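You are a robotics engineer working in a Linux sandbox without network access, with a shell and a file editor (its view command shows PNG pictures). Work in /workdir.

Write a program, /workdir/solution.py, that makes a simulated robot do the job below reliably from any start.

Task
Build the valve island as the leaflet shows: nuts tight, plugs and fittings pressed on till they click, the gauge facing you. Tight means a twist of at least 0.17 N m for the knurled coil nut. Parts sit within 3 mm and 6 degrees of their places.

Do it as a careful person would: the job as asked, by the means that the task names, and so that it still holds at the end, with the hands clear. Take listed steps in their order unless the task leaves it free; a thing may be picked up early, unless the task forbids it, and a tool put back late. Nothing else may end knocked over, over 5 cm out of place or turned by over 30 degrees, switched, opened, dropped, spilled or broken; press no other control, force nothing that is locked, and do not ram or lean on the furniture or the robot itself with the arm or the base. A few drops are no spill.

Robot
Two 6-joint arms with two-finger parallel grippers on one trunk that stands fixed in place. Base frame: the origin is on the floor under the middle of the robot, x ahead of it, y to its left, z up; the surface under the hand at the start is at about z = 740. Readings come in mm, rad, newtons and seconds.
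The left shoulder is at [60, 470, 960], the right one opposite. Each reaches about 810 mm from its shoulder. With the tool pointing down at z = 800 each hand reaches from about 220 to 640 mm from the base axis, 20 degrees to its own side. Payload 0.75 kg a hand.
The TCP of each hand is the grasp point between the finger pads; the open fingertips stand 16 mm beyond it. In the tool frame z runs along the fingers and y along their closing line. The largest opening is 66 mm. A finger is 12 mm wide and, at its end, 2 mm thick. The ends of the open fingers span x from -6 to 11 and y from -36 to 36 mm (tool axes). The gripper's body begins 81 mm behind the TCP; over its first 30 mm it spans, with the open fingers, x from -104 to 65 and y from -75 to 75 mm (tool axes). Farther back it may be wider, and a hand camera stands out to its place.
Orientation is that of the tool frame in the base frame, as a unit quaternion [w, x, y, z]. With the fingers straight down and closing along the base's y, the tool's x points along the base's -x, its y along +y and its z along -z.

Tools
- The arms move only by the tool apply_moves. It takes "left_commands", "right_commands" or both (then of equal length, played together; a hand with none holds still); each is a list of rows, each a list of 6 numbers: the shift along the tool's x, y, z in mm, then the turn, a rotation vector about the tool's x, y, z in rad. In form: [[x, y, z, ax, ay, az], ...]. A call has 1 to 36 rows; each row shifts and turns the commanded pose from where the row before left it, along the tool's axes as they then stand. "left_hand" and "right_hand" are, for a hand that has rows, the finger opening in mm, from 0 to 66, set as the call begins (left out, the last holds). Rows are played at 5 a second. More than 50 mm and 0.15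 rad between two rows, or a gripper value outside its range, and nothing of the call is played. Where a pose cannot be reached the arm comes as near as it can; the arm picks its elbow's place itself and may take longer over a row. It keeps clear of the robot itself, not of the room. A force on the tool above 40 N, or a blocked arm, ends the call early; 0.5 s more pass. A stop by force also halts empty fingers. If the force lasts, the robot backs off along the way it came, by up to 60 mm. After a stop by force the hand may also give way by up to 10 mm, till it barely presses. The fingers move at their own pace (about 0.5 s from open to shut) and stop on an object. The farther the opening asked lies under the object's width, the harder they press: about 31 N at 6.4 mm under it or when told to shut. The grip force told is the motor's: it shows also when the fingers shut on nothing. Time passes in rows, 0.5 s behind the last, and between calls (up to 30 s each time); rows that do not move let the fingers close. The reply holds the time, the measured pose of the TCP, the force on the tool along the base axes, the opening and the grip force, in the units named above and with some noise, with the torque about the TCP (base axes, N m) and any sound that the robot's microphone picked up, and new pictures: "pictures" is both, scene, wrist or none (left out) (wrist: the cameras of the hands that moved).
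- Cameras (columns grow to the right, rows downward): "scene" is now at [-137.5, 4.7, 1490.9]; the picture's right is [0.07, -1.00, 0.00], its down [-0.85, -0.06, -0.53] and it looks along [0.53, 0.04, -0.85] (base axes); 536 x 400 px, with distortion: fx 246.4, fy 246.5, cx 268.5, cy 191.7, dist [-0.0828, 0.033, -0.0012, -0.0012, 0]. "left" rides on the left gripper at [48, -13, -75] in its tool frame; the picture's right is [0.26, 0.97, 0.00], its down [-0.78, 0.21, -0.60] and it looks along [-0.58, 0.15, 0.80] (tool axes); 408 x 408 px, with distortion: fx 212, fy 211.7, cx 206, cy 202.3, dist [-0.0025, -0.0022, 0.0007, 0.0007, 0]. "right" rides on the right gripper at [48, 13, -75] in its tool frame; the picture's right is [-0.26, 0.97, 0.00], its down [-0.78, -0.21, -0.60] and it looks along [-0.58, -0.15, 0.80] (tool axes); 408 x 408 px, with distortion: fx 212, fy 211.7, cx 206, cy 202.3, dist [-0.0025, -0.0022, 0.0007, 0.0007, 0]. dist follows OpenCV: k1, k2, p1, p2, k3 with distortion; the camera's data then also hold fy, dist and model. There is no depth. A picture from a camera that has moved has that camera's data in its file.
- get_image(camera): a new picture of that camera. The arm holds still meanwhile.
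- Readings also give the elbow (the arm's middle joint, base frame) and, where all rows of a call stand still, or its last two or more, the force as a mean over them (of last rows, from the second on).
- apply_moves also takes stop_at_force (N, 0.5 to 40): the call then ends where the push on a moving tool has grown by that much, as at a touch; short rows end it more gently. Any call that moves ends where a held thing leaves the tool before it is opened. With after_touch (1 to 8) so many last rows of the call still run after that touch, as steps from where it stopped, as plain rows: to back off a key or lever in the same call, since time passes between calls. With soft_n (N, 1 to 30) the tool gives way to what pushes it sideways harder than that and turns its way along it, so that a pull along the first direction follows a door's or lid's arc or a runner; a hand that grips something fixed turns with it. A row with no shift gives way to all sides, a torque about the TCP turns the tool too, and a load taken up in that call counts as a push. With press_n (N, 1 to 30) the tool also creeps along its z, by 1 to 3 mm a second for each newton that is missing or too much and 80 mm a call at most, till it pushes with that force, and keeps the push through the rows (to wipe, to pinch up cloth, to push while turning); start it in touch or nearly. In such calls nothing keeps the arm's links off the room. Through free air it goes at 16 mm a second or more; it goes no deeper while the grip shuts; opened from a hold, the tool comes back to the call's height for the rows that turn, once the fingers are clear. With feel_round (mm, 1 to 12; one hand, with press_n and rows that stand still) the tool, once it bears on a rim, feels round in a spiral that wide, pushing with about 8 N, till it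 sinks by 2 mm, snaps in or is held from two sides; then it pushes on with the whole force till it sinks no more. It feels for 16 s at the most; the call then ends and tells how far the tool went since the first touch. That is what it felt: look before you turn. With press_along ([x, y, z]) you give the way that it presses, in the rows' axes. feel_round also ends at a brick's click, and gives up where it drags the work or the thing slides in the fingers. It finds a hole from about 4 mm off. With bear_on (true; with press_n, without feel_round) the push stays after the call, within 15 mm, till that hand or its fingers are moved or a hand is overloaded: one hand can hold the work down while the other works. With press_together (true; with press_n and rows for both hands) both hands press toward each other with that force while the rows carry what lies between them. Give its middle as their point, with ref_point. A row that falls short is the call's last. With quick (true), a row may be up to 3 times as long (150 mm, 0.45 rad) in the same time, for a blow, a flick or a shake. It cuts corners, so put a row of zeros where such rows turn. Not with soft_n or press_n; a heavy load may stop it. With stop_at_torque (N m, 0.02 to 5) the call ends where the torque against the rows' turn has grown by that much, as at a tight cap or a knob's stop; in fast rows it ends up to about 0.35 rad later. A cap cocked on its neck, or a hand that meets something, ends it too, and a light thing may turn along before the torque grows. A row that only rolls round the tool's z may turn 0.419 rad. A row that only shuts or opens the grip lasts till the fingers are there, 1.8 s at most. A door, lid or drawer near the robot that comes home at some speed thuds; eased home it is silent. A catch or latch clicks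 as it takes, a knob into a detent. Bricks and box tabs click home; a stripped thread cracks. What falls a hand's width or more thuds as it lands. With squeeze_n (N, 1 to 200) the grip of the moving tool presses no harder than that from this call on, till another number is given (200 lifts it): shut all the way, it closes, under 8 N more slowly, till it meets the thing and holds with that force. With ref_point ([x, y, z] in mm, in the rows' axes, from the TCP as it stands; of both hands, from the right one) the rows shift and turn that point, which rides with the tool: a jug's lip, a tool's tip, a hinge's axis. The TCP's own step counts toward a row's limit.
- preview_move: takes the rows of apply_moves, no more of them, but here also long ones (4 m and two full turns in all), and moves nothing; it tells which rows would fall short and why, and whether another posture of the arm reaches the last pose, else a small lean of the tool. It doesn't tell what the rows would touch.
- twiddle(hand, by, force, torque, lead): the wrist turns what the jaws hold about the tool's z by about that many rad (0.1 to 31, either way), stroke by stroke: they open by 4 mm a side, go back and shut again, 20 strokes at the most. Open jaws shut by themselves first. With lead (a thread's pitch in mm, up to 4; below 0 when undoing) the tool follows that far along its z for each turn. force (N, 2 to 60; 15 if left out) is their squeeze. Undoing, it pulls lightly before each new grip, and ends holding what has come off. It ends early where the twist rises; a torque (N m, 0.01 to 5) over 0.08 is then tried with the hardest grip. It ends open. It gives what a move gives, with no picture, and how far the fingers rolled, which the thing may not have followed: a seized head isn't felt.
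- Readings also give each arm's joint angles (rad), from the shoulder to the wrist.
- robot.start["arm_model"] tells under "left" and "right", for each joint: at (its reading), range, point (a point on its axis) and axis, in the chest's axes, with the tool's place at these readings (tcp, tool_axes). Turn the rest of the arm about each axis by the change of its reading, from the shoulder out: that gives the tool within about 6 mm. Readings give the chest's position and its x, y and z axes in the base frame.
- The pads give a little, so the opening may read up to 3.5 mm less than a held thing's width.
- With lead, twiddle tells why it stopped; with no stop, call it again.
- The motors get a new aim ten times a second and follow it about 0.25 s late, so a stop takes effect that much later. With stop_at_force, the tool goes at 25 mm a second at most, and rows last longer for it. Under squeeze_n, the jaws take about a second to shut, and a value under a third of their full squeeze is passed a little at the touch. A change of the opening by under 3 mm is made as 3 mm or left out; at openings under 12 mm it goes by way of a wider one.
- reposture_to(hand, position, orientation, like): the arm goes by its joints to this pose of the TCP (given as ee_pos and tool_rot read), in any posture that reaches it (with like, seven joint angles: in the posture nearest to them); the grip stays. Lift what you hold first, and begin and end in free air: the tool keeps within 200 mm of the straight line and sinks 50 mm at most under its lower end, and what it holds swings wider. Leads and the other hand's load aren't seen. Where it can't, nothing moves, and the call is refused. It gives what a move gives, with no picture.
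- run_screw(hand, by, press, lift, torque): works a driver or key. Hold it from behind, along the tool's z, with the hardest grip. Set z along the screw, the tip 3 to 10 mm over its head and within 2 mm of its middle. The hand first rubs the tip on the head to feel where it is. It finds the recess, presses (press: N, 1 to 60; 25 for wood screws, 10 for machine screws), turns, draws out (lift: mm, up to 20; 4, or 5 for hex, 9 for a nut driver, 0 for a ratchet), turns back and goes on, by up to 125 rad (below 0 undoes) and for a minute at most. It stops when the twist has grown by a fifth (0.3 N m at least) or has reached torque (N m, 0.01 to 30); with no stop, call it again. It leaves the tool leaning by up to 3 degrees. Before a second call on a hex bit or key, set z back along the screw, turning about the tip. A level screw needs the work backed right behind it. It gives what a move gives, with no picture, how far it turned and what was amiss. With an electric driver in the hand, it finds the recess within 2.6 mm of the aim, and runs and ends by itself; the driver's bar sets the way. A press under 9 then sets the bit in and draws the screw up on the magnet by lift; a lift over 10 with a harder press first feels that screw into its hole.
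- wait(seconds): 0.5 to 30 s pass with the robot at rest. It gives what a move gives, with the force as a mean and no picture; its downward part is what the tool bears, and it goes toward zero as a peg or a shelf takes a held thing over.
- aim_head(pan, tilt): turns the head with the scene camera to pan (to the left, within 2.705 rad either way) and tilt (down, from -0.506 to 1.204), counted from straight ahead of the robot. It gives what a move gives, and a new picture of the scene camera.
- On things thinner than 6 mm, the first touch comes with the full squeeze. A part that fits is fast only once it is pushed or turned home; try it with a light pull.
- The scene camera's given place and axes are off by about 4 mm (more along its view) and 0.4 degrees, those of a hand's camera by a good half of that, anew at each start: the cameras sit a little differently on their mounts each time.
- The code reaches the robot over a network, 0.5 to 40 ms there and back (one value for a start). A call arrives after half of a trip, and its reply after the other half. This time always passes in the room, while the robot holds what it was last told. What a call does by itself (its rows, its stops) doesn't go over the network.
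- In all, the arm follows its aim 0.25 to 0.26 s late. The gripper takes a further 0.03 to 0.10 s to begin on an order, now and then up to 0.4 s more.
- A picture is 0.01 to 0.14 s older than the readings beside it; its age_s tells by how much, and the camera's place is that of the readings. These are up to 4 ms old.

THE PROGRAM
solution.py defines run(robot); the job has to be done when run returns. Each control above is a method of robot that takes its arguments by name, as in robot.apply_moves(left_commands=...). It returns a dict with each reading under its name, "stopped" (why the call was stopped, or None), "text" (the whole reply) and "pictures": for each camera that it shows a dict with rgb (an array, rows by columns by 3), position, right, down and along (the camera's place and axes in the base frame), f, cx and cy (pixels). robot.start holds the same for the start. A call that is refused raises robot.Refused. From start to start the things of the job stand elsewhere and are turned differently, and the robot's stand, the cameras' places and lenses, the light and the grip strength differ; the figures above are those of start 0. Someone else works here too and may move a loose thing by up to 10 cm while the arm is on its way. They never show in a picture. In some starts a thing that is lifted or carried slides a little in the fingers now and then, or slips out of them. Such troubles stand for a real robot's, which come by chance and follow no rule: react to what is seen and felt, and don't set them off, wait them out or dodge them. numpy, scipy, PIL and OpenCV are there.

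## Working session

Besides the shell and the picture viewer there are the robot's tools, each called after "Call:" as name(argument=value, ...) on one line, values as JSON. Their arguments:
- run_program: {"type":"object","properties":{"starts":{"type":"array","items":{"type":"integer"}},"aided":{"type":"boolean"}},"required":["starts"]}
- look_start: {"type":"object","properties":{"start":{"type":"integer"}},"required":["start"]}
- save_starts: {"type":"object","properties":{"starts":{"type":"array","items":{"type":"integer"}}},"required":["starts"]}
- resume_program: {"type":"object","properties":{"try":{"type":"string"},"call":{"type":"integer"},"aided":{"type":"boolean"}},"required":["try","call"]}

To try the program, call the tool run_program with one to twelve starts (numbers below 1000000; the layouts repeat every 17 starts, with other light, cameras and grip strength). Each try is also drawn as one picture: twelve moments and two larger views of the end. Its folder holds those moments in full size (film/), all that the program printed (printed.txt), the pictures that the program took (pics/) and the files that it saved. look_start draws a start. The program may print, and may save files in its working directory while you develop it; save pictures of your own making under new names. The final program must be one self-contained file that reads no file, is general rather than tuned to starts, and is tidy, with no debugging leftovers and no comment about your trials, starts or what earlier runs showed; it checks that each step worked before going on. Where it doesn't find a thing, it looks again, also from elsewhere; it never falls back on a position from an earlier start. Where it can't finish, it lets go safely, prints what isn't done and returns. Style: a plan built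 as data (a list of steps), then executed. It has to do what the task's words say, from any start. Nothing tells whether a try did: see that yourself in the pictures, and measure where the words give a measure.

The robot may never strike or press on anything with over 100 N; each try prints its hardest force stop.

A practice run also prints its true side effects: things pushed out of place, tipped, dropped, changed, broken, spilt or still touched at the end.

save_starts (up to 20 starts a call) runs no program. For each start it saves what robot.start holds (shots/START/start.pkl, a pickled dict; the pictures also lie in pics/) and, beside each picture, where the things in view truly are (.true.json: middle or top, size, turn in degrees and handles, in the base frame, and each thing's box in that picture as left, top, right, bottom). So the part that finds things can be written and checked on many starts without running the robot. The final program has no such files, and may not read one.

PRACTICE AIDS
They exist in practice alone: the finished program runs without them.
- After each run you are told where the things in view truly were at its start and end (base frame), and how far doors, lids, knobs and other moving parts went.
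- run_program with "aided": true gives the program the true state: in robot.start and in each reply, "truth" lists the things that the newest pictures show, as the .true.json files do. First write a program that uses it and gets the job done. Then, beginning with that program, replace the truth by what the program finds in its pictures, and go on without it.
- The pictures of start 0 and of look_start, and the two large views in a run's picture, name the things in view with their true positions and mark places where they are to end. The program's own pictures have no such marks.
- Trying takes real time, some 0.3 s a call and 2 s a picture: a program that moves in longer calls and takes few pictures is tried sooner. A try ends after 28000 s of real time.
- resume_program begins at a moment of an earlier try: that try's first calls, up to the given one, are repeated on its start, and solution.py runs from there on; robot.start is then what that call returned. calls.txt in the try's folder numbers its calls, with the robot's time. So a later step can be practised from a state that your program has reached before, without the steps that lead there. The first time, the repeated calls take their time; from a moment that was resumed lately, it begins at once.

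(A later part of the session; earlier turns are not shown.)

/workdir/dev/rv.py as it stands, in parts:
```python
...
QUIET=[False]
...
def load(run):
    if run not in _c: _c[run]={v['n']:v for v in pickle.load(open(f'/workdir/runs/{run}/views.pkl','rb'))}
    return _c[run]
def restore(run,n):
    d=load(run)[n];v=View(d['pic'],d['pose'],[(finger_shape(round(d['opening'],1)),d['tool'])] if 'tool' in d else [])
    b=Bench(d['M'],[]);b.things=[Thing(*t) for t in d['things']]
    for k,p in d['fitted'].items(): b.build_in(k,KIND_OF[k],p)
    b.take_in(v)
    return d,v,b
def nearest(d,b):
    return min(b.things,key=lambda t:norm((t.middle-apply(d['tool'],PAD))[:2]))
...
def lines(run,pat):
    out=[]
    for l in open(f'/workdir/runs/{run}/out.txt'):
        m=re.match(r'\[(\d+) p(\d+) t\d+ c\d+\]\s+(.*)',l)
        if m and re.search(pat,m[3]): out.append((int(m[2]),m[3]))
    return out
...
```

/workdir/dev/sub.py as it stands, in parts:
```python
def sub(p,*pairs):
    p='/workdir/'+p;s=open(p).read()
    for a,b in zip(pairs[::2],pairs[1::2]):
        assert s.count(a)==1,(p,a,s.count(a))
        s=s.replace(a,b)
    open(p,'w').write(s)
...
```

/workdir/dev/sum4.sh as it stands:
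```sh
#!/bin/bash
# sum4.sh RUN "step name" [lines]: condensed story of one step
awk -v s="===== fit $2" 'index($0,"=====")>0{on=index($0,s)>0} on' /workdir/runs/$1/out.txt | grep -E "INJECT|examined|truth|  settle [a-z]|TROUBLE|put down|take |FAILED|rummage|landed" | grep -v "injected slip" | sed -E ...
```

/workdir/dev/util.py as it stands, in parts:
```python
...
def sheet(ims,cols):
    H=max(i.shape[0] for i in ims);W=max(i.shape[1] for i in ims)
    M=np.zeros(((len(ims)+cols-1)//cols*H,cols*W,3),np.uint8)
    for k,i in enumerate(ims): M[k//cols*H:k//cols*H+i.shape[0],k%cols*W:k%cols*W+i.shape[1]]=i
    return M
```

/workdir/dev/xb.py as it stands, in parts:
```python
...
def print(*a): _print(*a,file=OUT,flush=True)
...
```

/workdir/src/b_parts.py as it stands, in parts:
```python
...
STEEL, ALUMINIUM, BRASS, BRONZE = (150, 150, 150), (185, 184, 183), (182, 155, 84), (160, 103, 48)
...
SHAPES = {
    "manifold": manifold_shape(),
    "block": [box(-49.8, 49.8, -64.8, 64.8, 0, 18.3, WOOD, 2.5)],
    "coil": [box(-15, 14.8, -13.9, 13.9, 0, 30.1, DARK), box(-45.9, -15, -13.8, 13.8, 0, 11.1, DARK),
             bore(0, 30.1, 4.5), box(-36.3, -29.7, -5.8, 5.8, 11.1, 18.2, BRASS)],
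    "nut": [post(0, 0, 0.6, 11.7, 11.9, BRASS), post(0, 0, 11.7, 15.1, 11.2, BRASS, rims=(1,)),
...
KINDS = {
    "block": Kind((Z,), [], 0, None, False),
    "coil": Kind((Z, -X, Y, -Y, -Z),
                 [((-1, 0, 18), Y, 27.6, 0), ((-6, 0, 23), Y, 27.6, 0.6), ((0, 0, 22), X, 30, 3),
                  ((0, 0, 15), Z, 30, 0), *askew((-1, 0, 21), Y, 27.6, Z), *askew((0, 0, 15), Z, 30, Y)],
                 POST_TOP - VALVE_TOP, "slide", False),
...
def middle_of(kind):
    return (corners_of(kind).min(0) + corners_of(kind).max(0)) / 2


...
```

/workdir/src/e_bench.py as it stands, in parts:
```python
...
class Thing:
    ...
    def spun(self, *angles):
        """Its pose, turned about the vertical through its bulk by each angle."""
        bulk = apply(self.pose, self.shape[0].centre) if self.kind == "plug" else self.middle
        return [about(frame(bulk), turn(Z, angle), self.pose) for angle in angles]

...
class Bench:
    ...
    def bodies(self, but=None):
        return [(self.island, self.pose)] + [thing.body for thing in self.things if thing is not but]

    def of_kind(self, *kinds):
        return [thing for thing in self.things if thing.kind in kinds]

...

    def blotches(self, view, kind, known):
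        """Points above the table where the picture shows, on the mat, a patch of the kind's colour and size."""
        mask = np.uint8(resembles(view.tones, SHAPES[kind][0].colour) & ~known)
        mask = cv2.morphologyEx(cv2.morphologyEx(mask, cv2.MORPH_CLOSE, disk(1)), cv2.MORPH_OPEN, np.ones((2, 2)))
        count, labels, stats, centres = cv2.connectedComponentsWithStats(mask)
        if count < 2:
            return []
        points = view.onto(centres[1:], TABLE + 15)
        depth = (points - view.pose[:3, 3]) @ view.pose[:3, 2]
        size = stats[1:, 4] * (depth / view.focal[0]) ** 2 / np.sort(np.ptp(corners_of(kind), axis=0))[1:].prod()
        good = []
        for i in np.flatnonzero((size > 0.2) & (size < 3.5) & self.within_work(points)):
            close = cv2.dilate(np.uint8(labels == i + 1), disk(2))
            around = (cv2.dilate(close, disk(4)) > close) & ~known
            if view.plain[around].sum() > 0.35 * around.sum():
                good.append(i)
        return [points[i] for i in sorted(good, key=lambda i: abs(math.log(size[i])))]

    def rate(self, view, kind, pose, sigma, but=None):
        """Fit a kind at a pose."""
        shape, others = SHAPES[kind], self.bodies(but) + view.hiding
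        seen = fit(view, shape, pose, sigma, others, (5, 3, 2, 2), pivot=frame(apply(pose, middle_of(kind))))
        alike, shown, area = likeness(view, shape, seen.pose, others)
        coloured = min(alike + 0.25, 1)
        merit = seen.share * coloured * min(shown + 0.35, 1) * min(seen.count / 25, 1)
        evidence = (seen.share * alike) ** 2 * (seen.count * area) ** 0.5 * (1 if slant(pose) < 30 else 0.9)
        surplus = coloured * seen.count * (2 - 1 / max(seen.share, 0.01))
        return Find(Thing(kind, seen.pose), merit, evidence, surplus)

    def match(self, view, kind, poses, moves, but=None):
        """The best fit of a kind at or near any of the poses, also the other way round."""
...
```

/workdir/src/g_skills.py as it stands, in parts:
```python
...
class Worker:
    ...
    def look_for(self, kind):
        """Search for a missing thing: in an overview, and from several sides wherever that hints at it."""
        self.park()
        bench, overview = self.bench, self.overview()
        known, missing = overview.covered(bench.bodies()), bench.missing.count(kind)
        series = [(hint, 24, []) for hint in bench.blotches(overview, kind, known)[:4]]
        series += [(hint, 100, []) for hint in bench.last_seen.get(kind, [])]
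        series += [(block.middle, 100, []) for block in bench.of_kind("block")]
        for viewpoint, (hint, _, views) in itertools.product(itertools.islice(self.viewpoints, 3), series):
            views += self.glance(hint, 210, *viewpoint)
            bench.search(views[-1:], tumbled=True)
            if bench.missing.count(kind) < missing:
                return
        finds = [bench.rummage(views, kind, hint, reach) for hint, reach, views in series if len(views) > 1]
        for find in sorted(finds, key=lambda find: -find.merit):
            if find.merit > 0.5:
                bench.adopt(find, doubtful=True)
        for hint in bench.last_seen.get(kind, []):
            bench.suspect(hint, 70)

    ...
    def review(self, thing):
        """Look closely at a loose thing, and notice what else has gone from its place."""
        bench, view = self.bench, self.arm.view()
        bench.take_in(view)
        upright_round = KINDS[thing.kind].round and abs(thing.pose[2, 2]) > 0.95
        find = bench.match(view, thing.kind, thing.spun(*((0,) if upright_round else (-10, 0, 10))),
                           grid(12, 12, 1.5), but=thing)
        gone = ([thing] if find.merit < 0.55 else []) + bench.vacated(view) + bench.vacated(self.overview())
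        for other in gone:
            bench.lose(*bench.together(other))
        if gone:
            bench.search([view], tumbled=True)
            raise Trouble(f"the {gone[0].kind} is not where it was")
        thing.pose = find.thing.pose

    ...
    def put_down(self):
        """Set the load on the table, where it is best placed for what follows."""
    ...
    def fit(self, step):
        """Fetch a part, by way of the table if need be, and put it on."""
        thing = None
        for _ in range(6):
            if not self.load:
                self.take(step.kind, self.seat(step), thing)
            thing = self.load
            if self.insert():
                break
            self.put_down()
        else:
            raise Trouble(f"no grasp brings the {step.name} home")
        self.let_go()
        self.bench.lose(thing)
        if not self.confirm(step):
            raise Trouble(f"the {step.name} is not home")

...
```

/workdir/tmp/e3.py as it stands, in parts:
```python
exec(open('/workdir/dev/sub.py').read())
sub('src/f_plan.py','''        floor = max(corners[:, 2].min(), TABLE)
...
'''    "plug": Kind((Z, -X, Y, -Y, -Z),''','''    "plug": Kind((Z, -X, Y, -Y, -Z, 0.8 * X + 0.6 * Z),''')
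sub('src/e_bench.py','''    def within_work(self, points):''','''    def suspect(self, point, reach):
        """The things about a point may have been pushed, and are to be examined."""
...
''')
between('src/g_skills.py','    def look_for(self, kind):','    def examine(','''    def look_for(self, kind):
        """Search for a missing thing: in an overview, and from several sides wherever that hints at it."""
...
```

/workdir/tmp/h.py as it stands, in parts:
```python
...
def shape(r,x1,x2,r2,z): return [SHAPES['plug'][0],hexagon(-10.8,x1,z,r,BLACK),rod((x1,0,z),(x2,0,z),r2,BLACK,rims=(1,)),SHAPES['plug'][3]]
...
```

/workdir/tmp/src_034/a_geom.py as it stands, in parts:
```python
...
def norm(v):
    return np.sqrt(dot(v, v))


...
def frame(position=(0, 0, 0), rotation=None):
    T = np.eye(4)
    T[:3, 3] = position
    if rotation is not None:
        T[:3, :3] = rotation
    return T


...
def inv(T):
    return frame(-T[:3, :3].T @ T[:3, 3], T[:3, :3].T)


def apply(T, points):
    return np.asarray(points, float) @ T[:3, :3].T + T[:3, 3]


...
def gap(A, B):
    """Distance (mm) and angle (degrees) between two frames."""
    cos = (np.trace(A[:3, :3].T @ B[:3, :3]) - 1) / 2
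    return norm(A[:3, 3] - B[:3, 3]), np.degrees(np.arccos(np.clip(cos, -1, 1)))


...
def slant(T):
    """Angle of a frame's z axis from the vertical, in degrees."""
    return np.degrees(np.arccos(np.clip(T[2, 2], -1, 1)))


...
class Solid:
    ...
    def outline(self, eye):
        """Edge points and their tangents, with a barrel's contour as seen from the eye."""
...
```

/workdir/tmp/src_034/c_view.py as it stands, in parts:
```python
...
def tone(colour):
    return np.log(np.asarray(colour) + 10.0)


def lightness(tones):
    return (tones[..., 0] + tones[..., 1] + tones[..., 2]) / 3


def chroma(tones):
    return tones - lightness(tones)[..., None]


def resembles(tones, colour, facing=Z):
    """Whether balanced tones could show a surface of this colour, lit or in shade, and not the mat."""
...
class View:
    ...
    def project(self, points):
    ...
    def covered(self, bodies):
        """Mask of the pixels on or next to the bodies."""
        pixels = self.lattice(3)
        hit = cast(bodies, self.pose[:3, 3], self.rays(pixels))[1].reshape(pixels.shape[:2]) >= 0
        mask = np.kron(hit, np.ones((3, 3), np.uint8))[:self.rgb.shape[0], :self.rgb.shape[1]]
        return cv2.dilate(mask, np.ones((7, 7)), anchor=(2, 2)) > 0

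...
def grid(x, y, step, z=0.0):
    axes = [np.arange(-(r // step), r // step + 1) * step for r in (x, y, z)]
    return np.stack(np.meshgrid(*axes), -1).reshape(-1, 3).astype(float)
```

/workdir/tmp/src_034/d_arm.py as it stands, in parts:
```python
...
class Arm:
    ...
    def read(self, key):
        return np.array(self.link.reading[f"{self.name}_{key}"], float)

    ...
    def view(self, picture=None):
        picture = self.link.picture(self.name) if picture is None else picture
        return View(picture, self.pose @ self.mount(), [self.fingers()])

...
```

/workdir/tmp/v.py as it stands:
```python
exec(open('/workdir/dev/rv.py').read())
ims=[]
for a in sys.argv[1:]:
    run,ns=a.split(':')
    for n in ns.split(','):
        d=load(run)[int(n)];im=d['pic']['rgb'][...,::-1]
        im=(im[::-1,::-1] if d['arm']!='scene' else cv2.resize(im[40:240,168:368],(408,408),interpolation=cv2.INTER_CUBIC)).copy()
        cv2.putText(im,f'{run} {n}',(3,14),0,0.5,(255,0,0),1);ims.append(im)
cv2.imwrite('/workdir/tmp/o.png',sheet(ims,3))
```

```bash
cd /workdir; dev/sum4.sh 035_start0 "rear left silencer" 12; echo; dev/sum4.sh 035_start0 "front left silencer" 8; echo; dev/sum4.sh 035_start11 "rear right gauge" 30; echo;  grep -E "inspect .*silencer" runs/035_start7/out.txt; grep -h "shove" runs/035_*/out.txt | cut -c1-150; grep -c INJECT runs/035_*/out.txt
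```

```text
p203 take silencer right 15 [ 610 -247 747] [ 0. 0. 30] False
p205 put down silencer [482 -0. 747 ] 13
p205 INJECT drop silencer 0 28 [ 598 -246 778]
p212 rummage silencer [ 633 -313 776 ] 0.94 (([ 637, -312 , 770]), 1)
p212 rummage silencer [ 633 -313 776 ] 0.58 (([ 632, -317, 780 ]), 32)
p212 rummage silencer [ 601 -341 856 ] 0.58 (([ 632, -317, 780 ]), 32)
p216 settle gauge 0.91 [(318, 0.91, False), (274, 0.85, True), (269, 0.85, True)]
p216 examined gauge 0.91 (([ 689, -292, 778]), ([-0.01, 0.03, 1. ]), 22)
p216 truth pressure gauge [683, -294, 778] tilt 0 heading 22
p220 settle silencer 0.91 [(314, 0.91, False), (-31, 0.39, True)]
p220 examined silencer 0.91 (([ 637, -313, 770 ]), ([ 0., -0., 1.]), 165)
p220 truth bronze silencer [631, -315, 770] tilt 0 heading 22

p235 rummage silencer [599 54 796 ] 1.0 (([599, 53, 790]), 0)
p235 rummage silencer [ 581 -321 856 ] 0.0 (([ 585, -309, 855]), 140)
p235 rummage silencer [ 549 -297 784 ] 0.0 (([ 585, -309, 855]), 140)
p235 TROUBLE no silencer is to be seen
p242 rummage silencer [599 54 796 ] 0.5 (([599, 53 , 790]), 1)
p242 rummage silencer [523 -45 820 ] 0.5 (([599, 53 , 790]), 1)
p242 rummage silencer [ 581 -289 856 ] 0.07 (([ 580, -277, 852 ]), 63)
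p242 rummage silencer [ 613 -189 856 ] 0.07 (([ 580, -277, 852 ]), 63)

p245 take gauge right 4.7 [ 653 -313 748] [ 0. 0. 42] True
p247 INJECT drop gauge 6 19 [ 565 -254 821]
p254 rummage gauge [ 648 -254 772 ] 0.79 (([ 635, -257, 770]), 88)
p254 rummage gauge [ 643 -258 780 ] 0.8 (([ 634, -258, 772]), 88)
p258 rummage gauge [ 646 -258 776 ] 0.7 (([ 635, -256, 771]), 89)
p258 rummage gauge [ 654 -258 856 ] 0.7 (([ 635, -256, 771]), 89)
p258 settle gauge 0.7 [(290, 0.7, False), (282, 0.69, False), (218, 0.69, False)]
p258 examined gauge 0.7 (([ 635, -256, 771]), ([-1. , -0.02, 0.01]), -53)
p258 truth pressure gauge [651, -251, 769] tilt 90 heading 2.0
p258 take gauge right 17 [ 604 -257 770] [ 0. 0. 42] False
p260 put down gauge [327 2.24 749 ] 17
p261 landed [ 1.21 1.53 0.03 0.02 -0.17 0.01]
p261 take gauge right 7.6 [328 3.3 749 ] [ 0. 0. 42] True
p271 TROUBLE the gauge does not go on
p271 put down gauge [357 22 749 ] 17
p272 landed [ 0.63 -0.34 1.1 -0.07 -0.26 0.04]
p272 take gauge right 7.6 [358 21 749 ] [ 0. 0. 42] True
p279 put down gauge [357 22 749 ] 17
p280 landed [0.21 1.22 1.74 0.39 0.17 0.17]
p280 take gauge right 11 [359 21 749 ] [ 0. 0. 42] True
p286 TROUBLE the gauge does not go on
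p286 put down gauge [327 42 749 ] 17
p287 landed [ 0.53 -0.98 0.46 -0.36 -0.22 0.18]
p287 take gauge right 7.6 [327 41 749 ] [ 0. 0. 42] True
p293 TROUBLE the gauge does not go on
p293 put down gauge [327 42 749 ] 18
p294 landed [ 0.49 -1.34 0.56 -0.29 -0.11 0.19]
p294 take gauge right 11 [327 40 749 ] [ 0. 0. 42] True
p300 TROUBLE the gauge does not go on
p300 put down gauge [327 42 749 ] 17

[1177 p205 t1965 c177]   inspect rear left silencer 0.91 90 [ 0.44 -0.4  -0.54  0.82 -0.04 -0.  ]
[1253 p218 t2095 c181]   inspect front left silencer 0.79 62 [-0.28  0.03  0.52 -0.21 -0.37  0.  ]
runs/035_start0/out.txt:15
runs/035_start11/out.txt:16
runs/035_start13/out.txt:16
runs/035_start3/out.txt:16
runs/035_start5/out.txt:16
runs/035_start6/out.txt:16
runs/035_start7/out.txt:16
runs/035_start8/out.txt:16
```

```bash
cd /workdir && awk 'index($0,"=====")>0{on=index($0,"fit rear right gauge")>0} on' runs/035_start11/out.txt | sed -E 's/array//g; s/np.float64//g; s/ +/ /g' | awk '/p261.*take/{on=1} on' | cut -c1-140 | sed -n 1,16p; grep -E "p26[2-5] .*hold" runs/035_start11/out.txt | cut -c1-120; python tmp/v.py 035_start11:255,261,264 035_start0:228,229,236
```

```text
[1465 p261 t2595 c374] take gauge right 7.6 [328.87 3.3 749.4 ] [ 0. 0. 42.] True
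[1470 p262 t2607 c375] match gauge 0.91 (([334.19, 9.3 , 748.76]), -55, 90)
[1474 p263 t2612 c375] miss [-0.69 0.89 -0.02]
[1475 p263 t2613 c375] shut 38.0 33.0
[1479 p263 t2622 c375] settle [ 0.1 -0.2 -1.3]
[1480 p264 t2622 c375] hold 0.73 52 [ 0.19 -0.16 0.19 -0.4 1.76 0.52]
[1480 p264 t2622 c375] register False 0.86 425 [-0.04 0.12 0.67 -0.49 -0.45 -0.33]
[1483 p265 t2625 c375] hold 0.79 79 [-0.2 0.16 -0.87 0.4 -2.08 -0.51]
[1483 p265 t2625 c376] register False 0.88 415 [-0.06 -0.18 0.32 -0.21 -0.29 -0.01]
[1484 p265 t2626 c376] low [ 0.19 0.26 14.06] [0.14 0.59] 0 0 [1.2 1. 1.9] 38.0 []
[1485 p265 t2629 c376] low [-1.19 2.96 11.35] [0.06 0.48] 0 0 [-6.6 -3.6 1.3] 38.0 []
[1486 p265 t2631 c376] low [-0.64 4.83 9.45] [ 0.54 -0.7 ] 0 0 [-1.8 -2.5 3.8] 38.0 []
[1487 p265 t2634 c376] low [-1.13 5.76 6.16] [ 0.54 -0.7 ] 0 0 [ 9.1 7. -2.9] 38.0 []
[1488 p265 t2636 c376] low [-0.67 5.88 3.67] [ 0.54 -0.7 ] 0 0 [-4.2 -1.7 1.5] 38.0 []
[1489 p265 t2639 c376] low [0.29 5.46 3.34] [ 0.54 -0.7 ] 1 0 [-9.6 -6.5 7.4] 38.0 []
[1490 p265 t2642 c376] low [-0.79 5.65 3.67] [ 0.54 -0.7 ] 2 2 [11.4 7.6 -3.2] 38.0 []
[1480 p264 t2622 c375]   hold 0.73 52 [ 0.19 -0.16  0.19 -0.4   1.76  0.52]
[1483 p265 t2625 c375]   hold 0.79 79 [-0.2   0.16 -0.87  0.4  -2.08 -0.51]
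```

View /workdir/tmp/o.png

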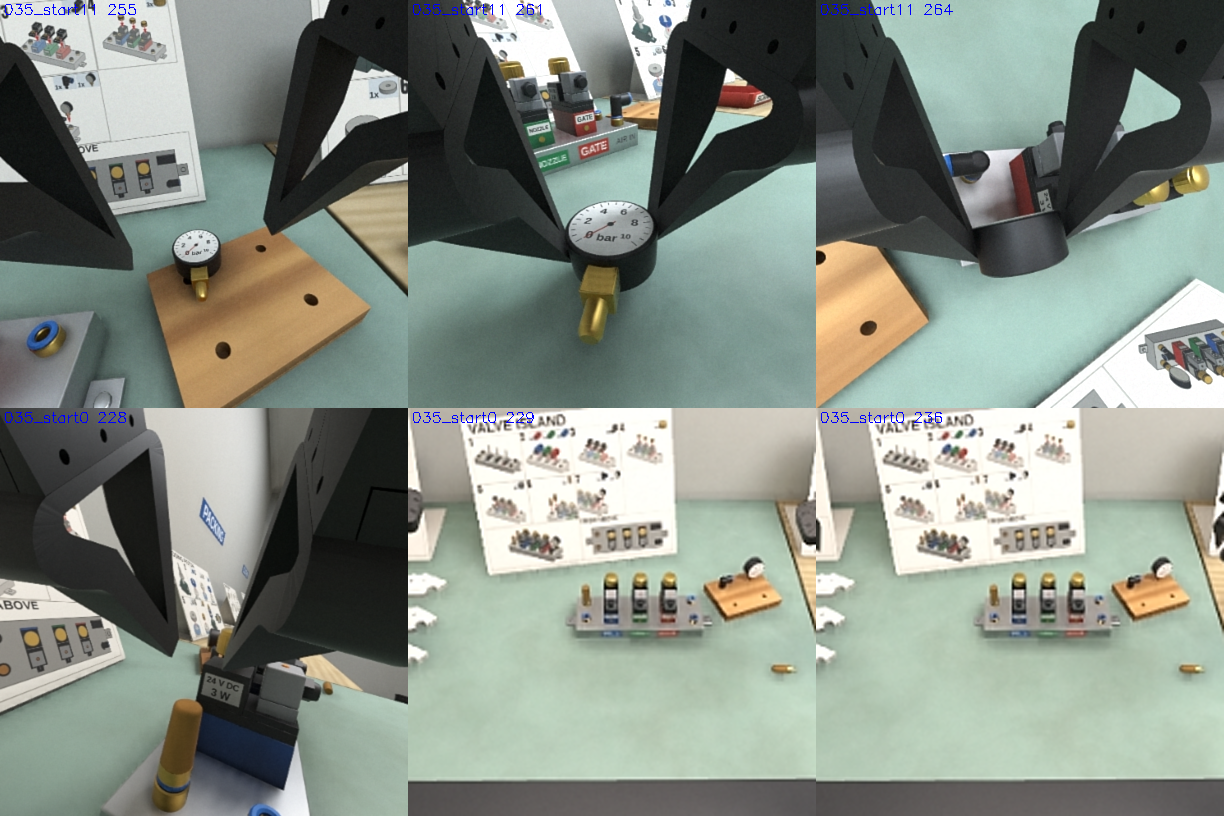

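```bash
cd /workdir && grep -n "^def " dev/sv.py; cat > tmp/t2.py <<'EOF'
exec(open('/workdir/dev/rv.py').read())
d,v,b=restore('035_start0',229)
kind='silencer';known=v.covered(b.bodies())
mask=np.uint8(resembles(v.tones,SHAPES[kind][0].colour)&~known)
px=v.project(np.array([447,-324,748.]));x,y=np.int32(px);print(px,b.blotches(v,kind,known))
print(mask[y-5:y+6,x-9:x+10]); print(chroma(v.tones[y,x-6:x+7]-tone(BRONZE)).round(2).T,lightness(v.tones[y,x-6:x+7]-tone(BRONZE)).round(2))
ims=[]
for n in (262,261,264):
    d,v,b=restore('035_start11',n);t=b.of_kind('gauge')[0];im=d['pic']['rgb'][...,::-1].copy()
    pose=d['tool']@d['held'] if d.get('held') is not None and n!=262 else t.pose
    im=cv2.resize(im,None,fx=2,fy=2)
    for s in t.shape:
        P,_=s.outline(apply(inv(pose),v.pose[:3,3]))[:2]
        for p in v.project(apply(pose,P)): cv2.circle(im,np.int32(2*p+.5).tolist(),1,(0,0,255),-1)
    ims.append(im[::-1,::-1][300:708,200:608].copy());print(n,pose[:3,3],pose[:3,2],list(d))
cv2.imwrite('/workdir/tmp/o.png',sheet(ims,3))
EOF
python tmp/t2.py; grep -n "def resembles" -A8 src/c_view.py
```

```text
5:def truth(s):
13:def register(arm,view,others=(),first=False):
25:def views(s):
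[352.1  168.46] []
[[0 0 0 0 0 0 0 0 0 0 0 0 0 0 0 0 0 0 0]
 [0 0 0 0 0 0 0 0 0 0 0 0 0 0 0 0 0 0 0]
 [0 0 0 0 0 0 0 0 0 0 0 0 0 0 0 0 0 0 0]
 [0 0 0 0 0 0 0 0 0 0 0 0 0 0 0 0 0 0 0]
 [0 0 0 0 0 0 0 0 0 0 0 0 0 0 0 0 0 0 0]
 [0 0 0 0 0 0 0 0 0 0 0 0 0 0 0 0 0 0 0]
 [0 0 0 0 0 0 0 0 0 0 0 0 0 0 0 0 0 0 0]
 [0 0 0 0 0 0 0 0 0 0 0 0 0 0 0 0 0 0 0]
 [0 0 0 0 0 0 0 0 0 0 0 0 0 0 0 0 0 0 0]
 [0 0 0 0 0 0 0 0 0 0 0 0 0 0 0 0 0 0 0]
 [0 0 0 0 0 0 0 0 0 0 0 0 0 0 0 0 0 0 0]]
[[-0.45 -0.35 -0.28 -0.24 -0.23 -0.23 -0.24 -0.29 -0.36 -0.42 -0.46 -0.49 -0.51]
 [-0.02 -0.02 -0.02 -0.02 -0.01 -0.01 -0.01 -0.01 -0.01 -0.02 -0.02 -0.02 -0.03]
 [ 0.47  0.37  0.3   0.26  0.24  0.24  0.25  0.3   0.37  0.43  0.48  0.51  0.54]] [0.23 0.09 0.05 0.05 0.06 0.08 0.11 0.19 0.32 0.42 0.46 0.46 0.47]
262 [328.87   3.3  749.4 ] [ 0.71 -0.71  0.  ] ['n', 'call', 'arm', 'pic', 'pose', 'tool', 'opening', 'M', 'things', 'fitted', 'load']
17:def resembles(tones, colour, facing=Z):
18-    """Whether balanced tones could show a surface of this colour, lit or in shade, and not the mat."""
19-    off, apart = tones - tone(colour), tone(colour) - tone(MAT)
20-    miss, dark = norm(chroma(off)), lightness(apart) < -0.8
21-    leeway = np.where(dark, 0.22, np.minimum(np.clip(0.6 * norm(chroma(apart)), 0.13, 0.3), norm(chroma(off + apart))))
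22-    shade = 1 - np.clip(facing[..., 2], 0, 1)
23-    return (miss < leeway + 0.05 * shade) & (lightness(off) > -0.85 - 0.5 * shade) & (lightness(off) < 0.55)
24-
25-Traceback (most recent call last):
  File "/workdir/tmp/t2.py", line 9, in <module>
    d,v,b=restore('035_start11',n);t=b.of_kind('gauge')[0];im=d['pic']['rgb'][...,::-1].copy()
                                     ~~~~~~~~~~~~~~~~~~^^^
IndexError: list index out of range
```

View /workdir/tmp/o.png

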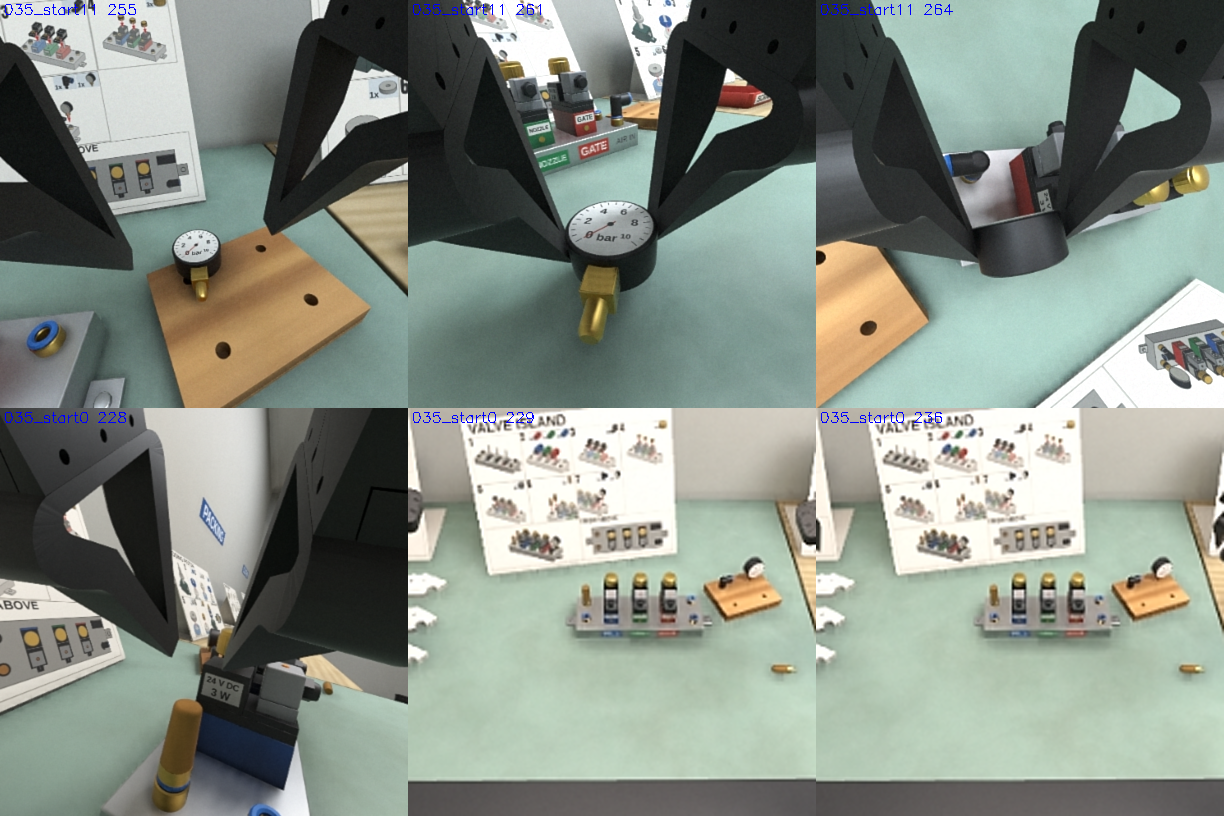

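```bash
cd /workdir && grep -n "plain" src/c_view.py; python - <<'EOF'
exec(open('/workdir/dev/sub.py').read())
sub('src/e_bench.py','''    def blotches(self, view, kind, known):
        """Points above the table where the picture shows, on the mat, a patch of the kind's colour and size."""
        mask = np.uint8(resembles(view.tones, SHAPES[kind][0].colour) & ~known)
''','''    def blotches(self, view, kind, known, any_colour=False):
        """Points above the table where the picture shows, on the mat, a patch of the kind's colour and size."""
        mask = np.uint8((~view.plain if any_colour else resembles(view.tones, SHAPES[kind][0].colour)) & ~known)
''')
EOF
python dev/build.py; cat > tmp/t2.py <<'EOF'
exec(open('/workdir/dev/rv.py').read())
for run,n,kind in (('035_start0',229,'silencer'),('034_start16',173,'plug'),('034_start1',116,'nut'),('034_start1',152,'nut'),('035_start11',248,'gauge')):
    d,v,b=restore(run,n);known=v.covered(b.bodies())
    print(run,n,d['arm'],np.round(b.blotches(v,kind,known)).tolist(),np.round(b.blotches(v,kind,known,True)).tolist())
ims=[]
for n in (262,261,264):
    d,v,b=restore('035_start11',n);im=d['pic']['rgb'][...,::-1].copy()
    pose=b.of_kind('gauge')[0].pose if n==262 else d['tool']@d['load'][1]
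    im=cv2.resize(im,None,fx=2,fy=2)
    for s in SHAPES['gauge']:
        P=s.outline(apply(inv(pose),v.pose[:3,3]))[0]
        for p in v.project(apply(pose,P)): cv2.circle(im,np.int32(2*p+.5).tolist(),1,(0,0,255),-1)
    ims.append(im[::-1,::-1][300:708,200:608].copy());print(n,pose[:3,3],pose[:3,2])
cv2.imwrite('/workdir/tmp/o.png',sheet(ims,3))
EOF
python tmp/t2.py
```

```text
37:        self.tones = self.plain = None
57:        plain = (np.reshape(pixels, (-1, 1, 2)) - self.centre) / self.focal
58:        plain = cv2.undistortPoints(plain, np.eye(3), self.dist).reshape(-1, 2)
59:        return unit(np.c_[plain, np.ones(len(plain))]) @ self.pose[:3, :3].T
96:        self.plain = ((norm(chroma(levels - mat)) < 0.045)
035_start0 229 scene [] [[442.0, -321.0, 755.0]]
034_start16 173 scene [[481.0, -53.0, 755.0]] [[482.0, -53.0, 755.0]]
034_start1 116 scene [] [[381.0, -85.0, 755.0]]
034_start1 152 scene [] [[381.0, -85.0, 755.0]]
035_start11 248 scene [] [[459.0, 401.0, 755.0], [555.0, 399.0, 755.0]]
262 [328.87   3.3  749.4 ] [ 0.71 -0.71  0.  ]
261 [328.31   0.89 769.14] [ 0.71 -0.71  0.  ]
264 [ 587.4  -166.43  804.63] [-0.  0.  1.]
```

View /workdir/tmp/o.png

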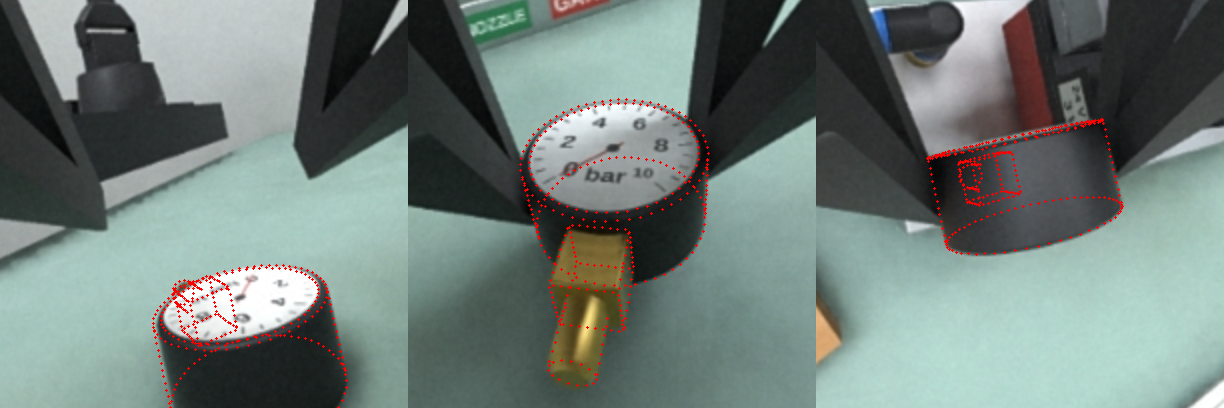

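```bash
cd /workdir && cat > tmp/e4.py <<'EOF'
exec(open('/workdir/dev/sub.py').read())
sub('src/e_bench.py','''pivot=frame(apply(pose, middle_of(kind))))''','''pivot=frame(apply(pose, shape[0].centre)))''')
sub('src/g_skills.py','''        upright_round = KINDS[thing.kind].round and abs(thing.pose[2, 2]) > 0.95
        find = bench.match(view, thing.kind, thing.spun(*((0,) if upright_round else (-10, 0, 10))),
                           grid(12, 12, 1.5), but=thing)
''','''        find = bench.match(view, thing.kind, [thing.pose], grid(12, 12, 1.5), but=thing)
        if not (KINDS[thing.kind].round and abs(thing.pose[2, 2]) > 0.95):
            turned = bench.match(view, thing.kind, thing.spun(-10, 10), grid(12, 12, 1.5), but=thing)
            find = turned if turned.evidence > 1.15 * find.evidence else find
''','''        series = [(hint, 24, []) for hint in bench.blotches(overview, kind, known)[:4]]
        series += [(hint, 100, []) for hint in bench.last_seen.get(kind, [])]
''','''        alike, others = (bench.blotches(overview, kind, known, any_colour)[:3] for any_colour in (False, True))
        series = [(hint, 24, []) for hint in alike] + [(hint, 100, []) for hint in bench.last_seen.get(kind, [])]
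        series += [(hint, 24, []) for hint in others if all(norm(hint - same) > 30 for same in alike)]
''','''            self.put_down()
            return False
''','''            self.put_down()
            thing.doubtful = True
            return False
''')
EOF
python tmp/e4.py && python dev/build.py && cat > tmp/t3.py <<'EOF'
exec(open('/workdir/dev/rv.py').read())
QUIET[0]=True
import sys
def review(b,v,t):
    find=b.match(v,t.kind,[t.pose],grid(12,12,1.5),but=t);r=0
    if not (KINDS[t.kind].round and abs(t.pose[2,2])>0.95):
        turned=b.match(v,t.kind,t.spun(-10,10),grid(12,12,1.5),but=t);r=turned.evidence/max(find.evidence,1e-9)
        find=turned if r>1.15 else find
    old=b.match(v,t.kind,t.spun(-10,0,10),grid(12,12,1.5),but=t)
    return find,old,r
for run in sys.argv[1:]:
    D=load(run)
    for n,l in lines(run,'^take '):
        d=D.get(n)
        if d is None or d['arm']=='scene': continue
        d,v,b=restore(run,n);t=nearest(d,b);t.examined=True
        if KINDS[t.kind].round: continue
        f,o,r=review(b,v,t)
        if f.thing and o.thing:
            g=gap(f.thing.pose,o.thing.pose)
            if g[1]>2 or r>1.15: print(run,n,t.kind,round(slant(t.pose)),'merit',round(f.merit,2),round(o.merit,2),'ratio',round(r,2),'new-old',np.round(g,1),'new-prior',np.round(gap(f.thing.pose,t.pose),1))
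EOF
python tmp/t3.py 035_start11 035_start0 & python tmp/t3.py 032_start19 032_start20 032_start21 032_start22; wait
```

```text
Traceback (most recent call last):
  File "/workdir/tmp/t3.py", line 16, in <module>
    d,v,b=restore(run,n);t=nearest(d,b);t.examined=True
                           ~~~~~~~^^^^^
  File "<string>", line 19, in nearest
ValueError: min() iterable argument is empty
Traceback (most recent call last):
  File "/workdir/tmp/t3.py", line 16, in <module>
    d,v,b=restore(run,n);t=nearest(d,b);t.examined=True
                           ~~~~~~~^^^^^
  File "<string>", line 19, in nearest
ValueError: min() iterable argument is empty
```

```bash
cd /workdir && sed -i "s/d=D.get(n)$/n+=1;d=D.get(n)/; s/if d is None or d\['arm'\]=='scene'/if d is None or not d['things'] or d['arm']=='scene'/" tmp/t3.py; python tmp/t3.py 035_start11 035_start0 & python tmp/t3.py 032_start19 032_start20 032_start21 032_start22; wait
```

```text
032_start20 27 red valve 1 merit 1.0 0.96 ratio 1.27 new-old [0.5 0.8] new-prior [0.2 0.7]
032_start21 103 plug 0 merit 0.85 0.78 ratio 1.17 new-old [0.3 1.2] new-prior [1.9 1.7]
032_start22 36 coil 0 merit 0.87 0.87 ratio 1.18 new-old [0. 0.] new-prior [1.2 0.4]
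035_start11 43 red valve 1 merit 1.0 0.99 ratio 1.16 new-old [0.  0.1] new-prior [1.3 0.6]
035_start11 160 plug 0 merit 0.82 0.82 ratio 2959.1 new-old [0. 0.] new-prior [19.9 16. ]
035_start11 262 gauge 90 merit 0.9 0.91 ratio 1.04 new-old [ 9.7 13.1] new-prior [1.8 3.4]
035_start11 273 gauge 90 merit 0.87 0.91 ratio 1.15 new-old [ 8.  10.9] new-prior [1.  0.2]
035_start11 281 gauge 90 merit 0.86 0.88 ratio 1.07 new-old [7.  9.5] new-prior [1.7 0.8]
035_start11 288 gauge 90 merit 0.85 0.86 ratio 1.04 new-old [7.  9.6] new-prior [0.7 0.2]
035_start11 295 gauge 90 merit 0.83 0.84 ratio 1.05 new-old [7.  9.6] new-prior [0.9 0.6]
035_start11 316 gauge 90 merit 0.86 0.87 ratio 1.04 new-old [ 8.4 11.4] new-prior [1.7 0.7]
035_start0 26 green valve 0 merit 1.0 1.0 ratio 1.21 new-old [0.2 0.5] new-prior [0.7 0.5]
035_start0 188 plug 91 merit 0.91 0.91 ratio 26.95 new-old [0. 0.] new-prior [5.7 7.4]
```

```bash
cd /workdir && sed -i 's/turned.evidence > 1.15 \* find/turned.evidence > 1.3 * find/' src/g_skills.py && python dev/build.py dev/inj.py SEED=23
```

```text
(no output)
```

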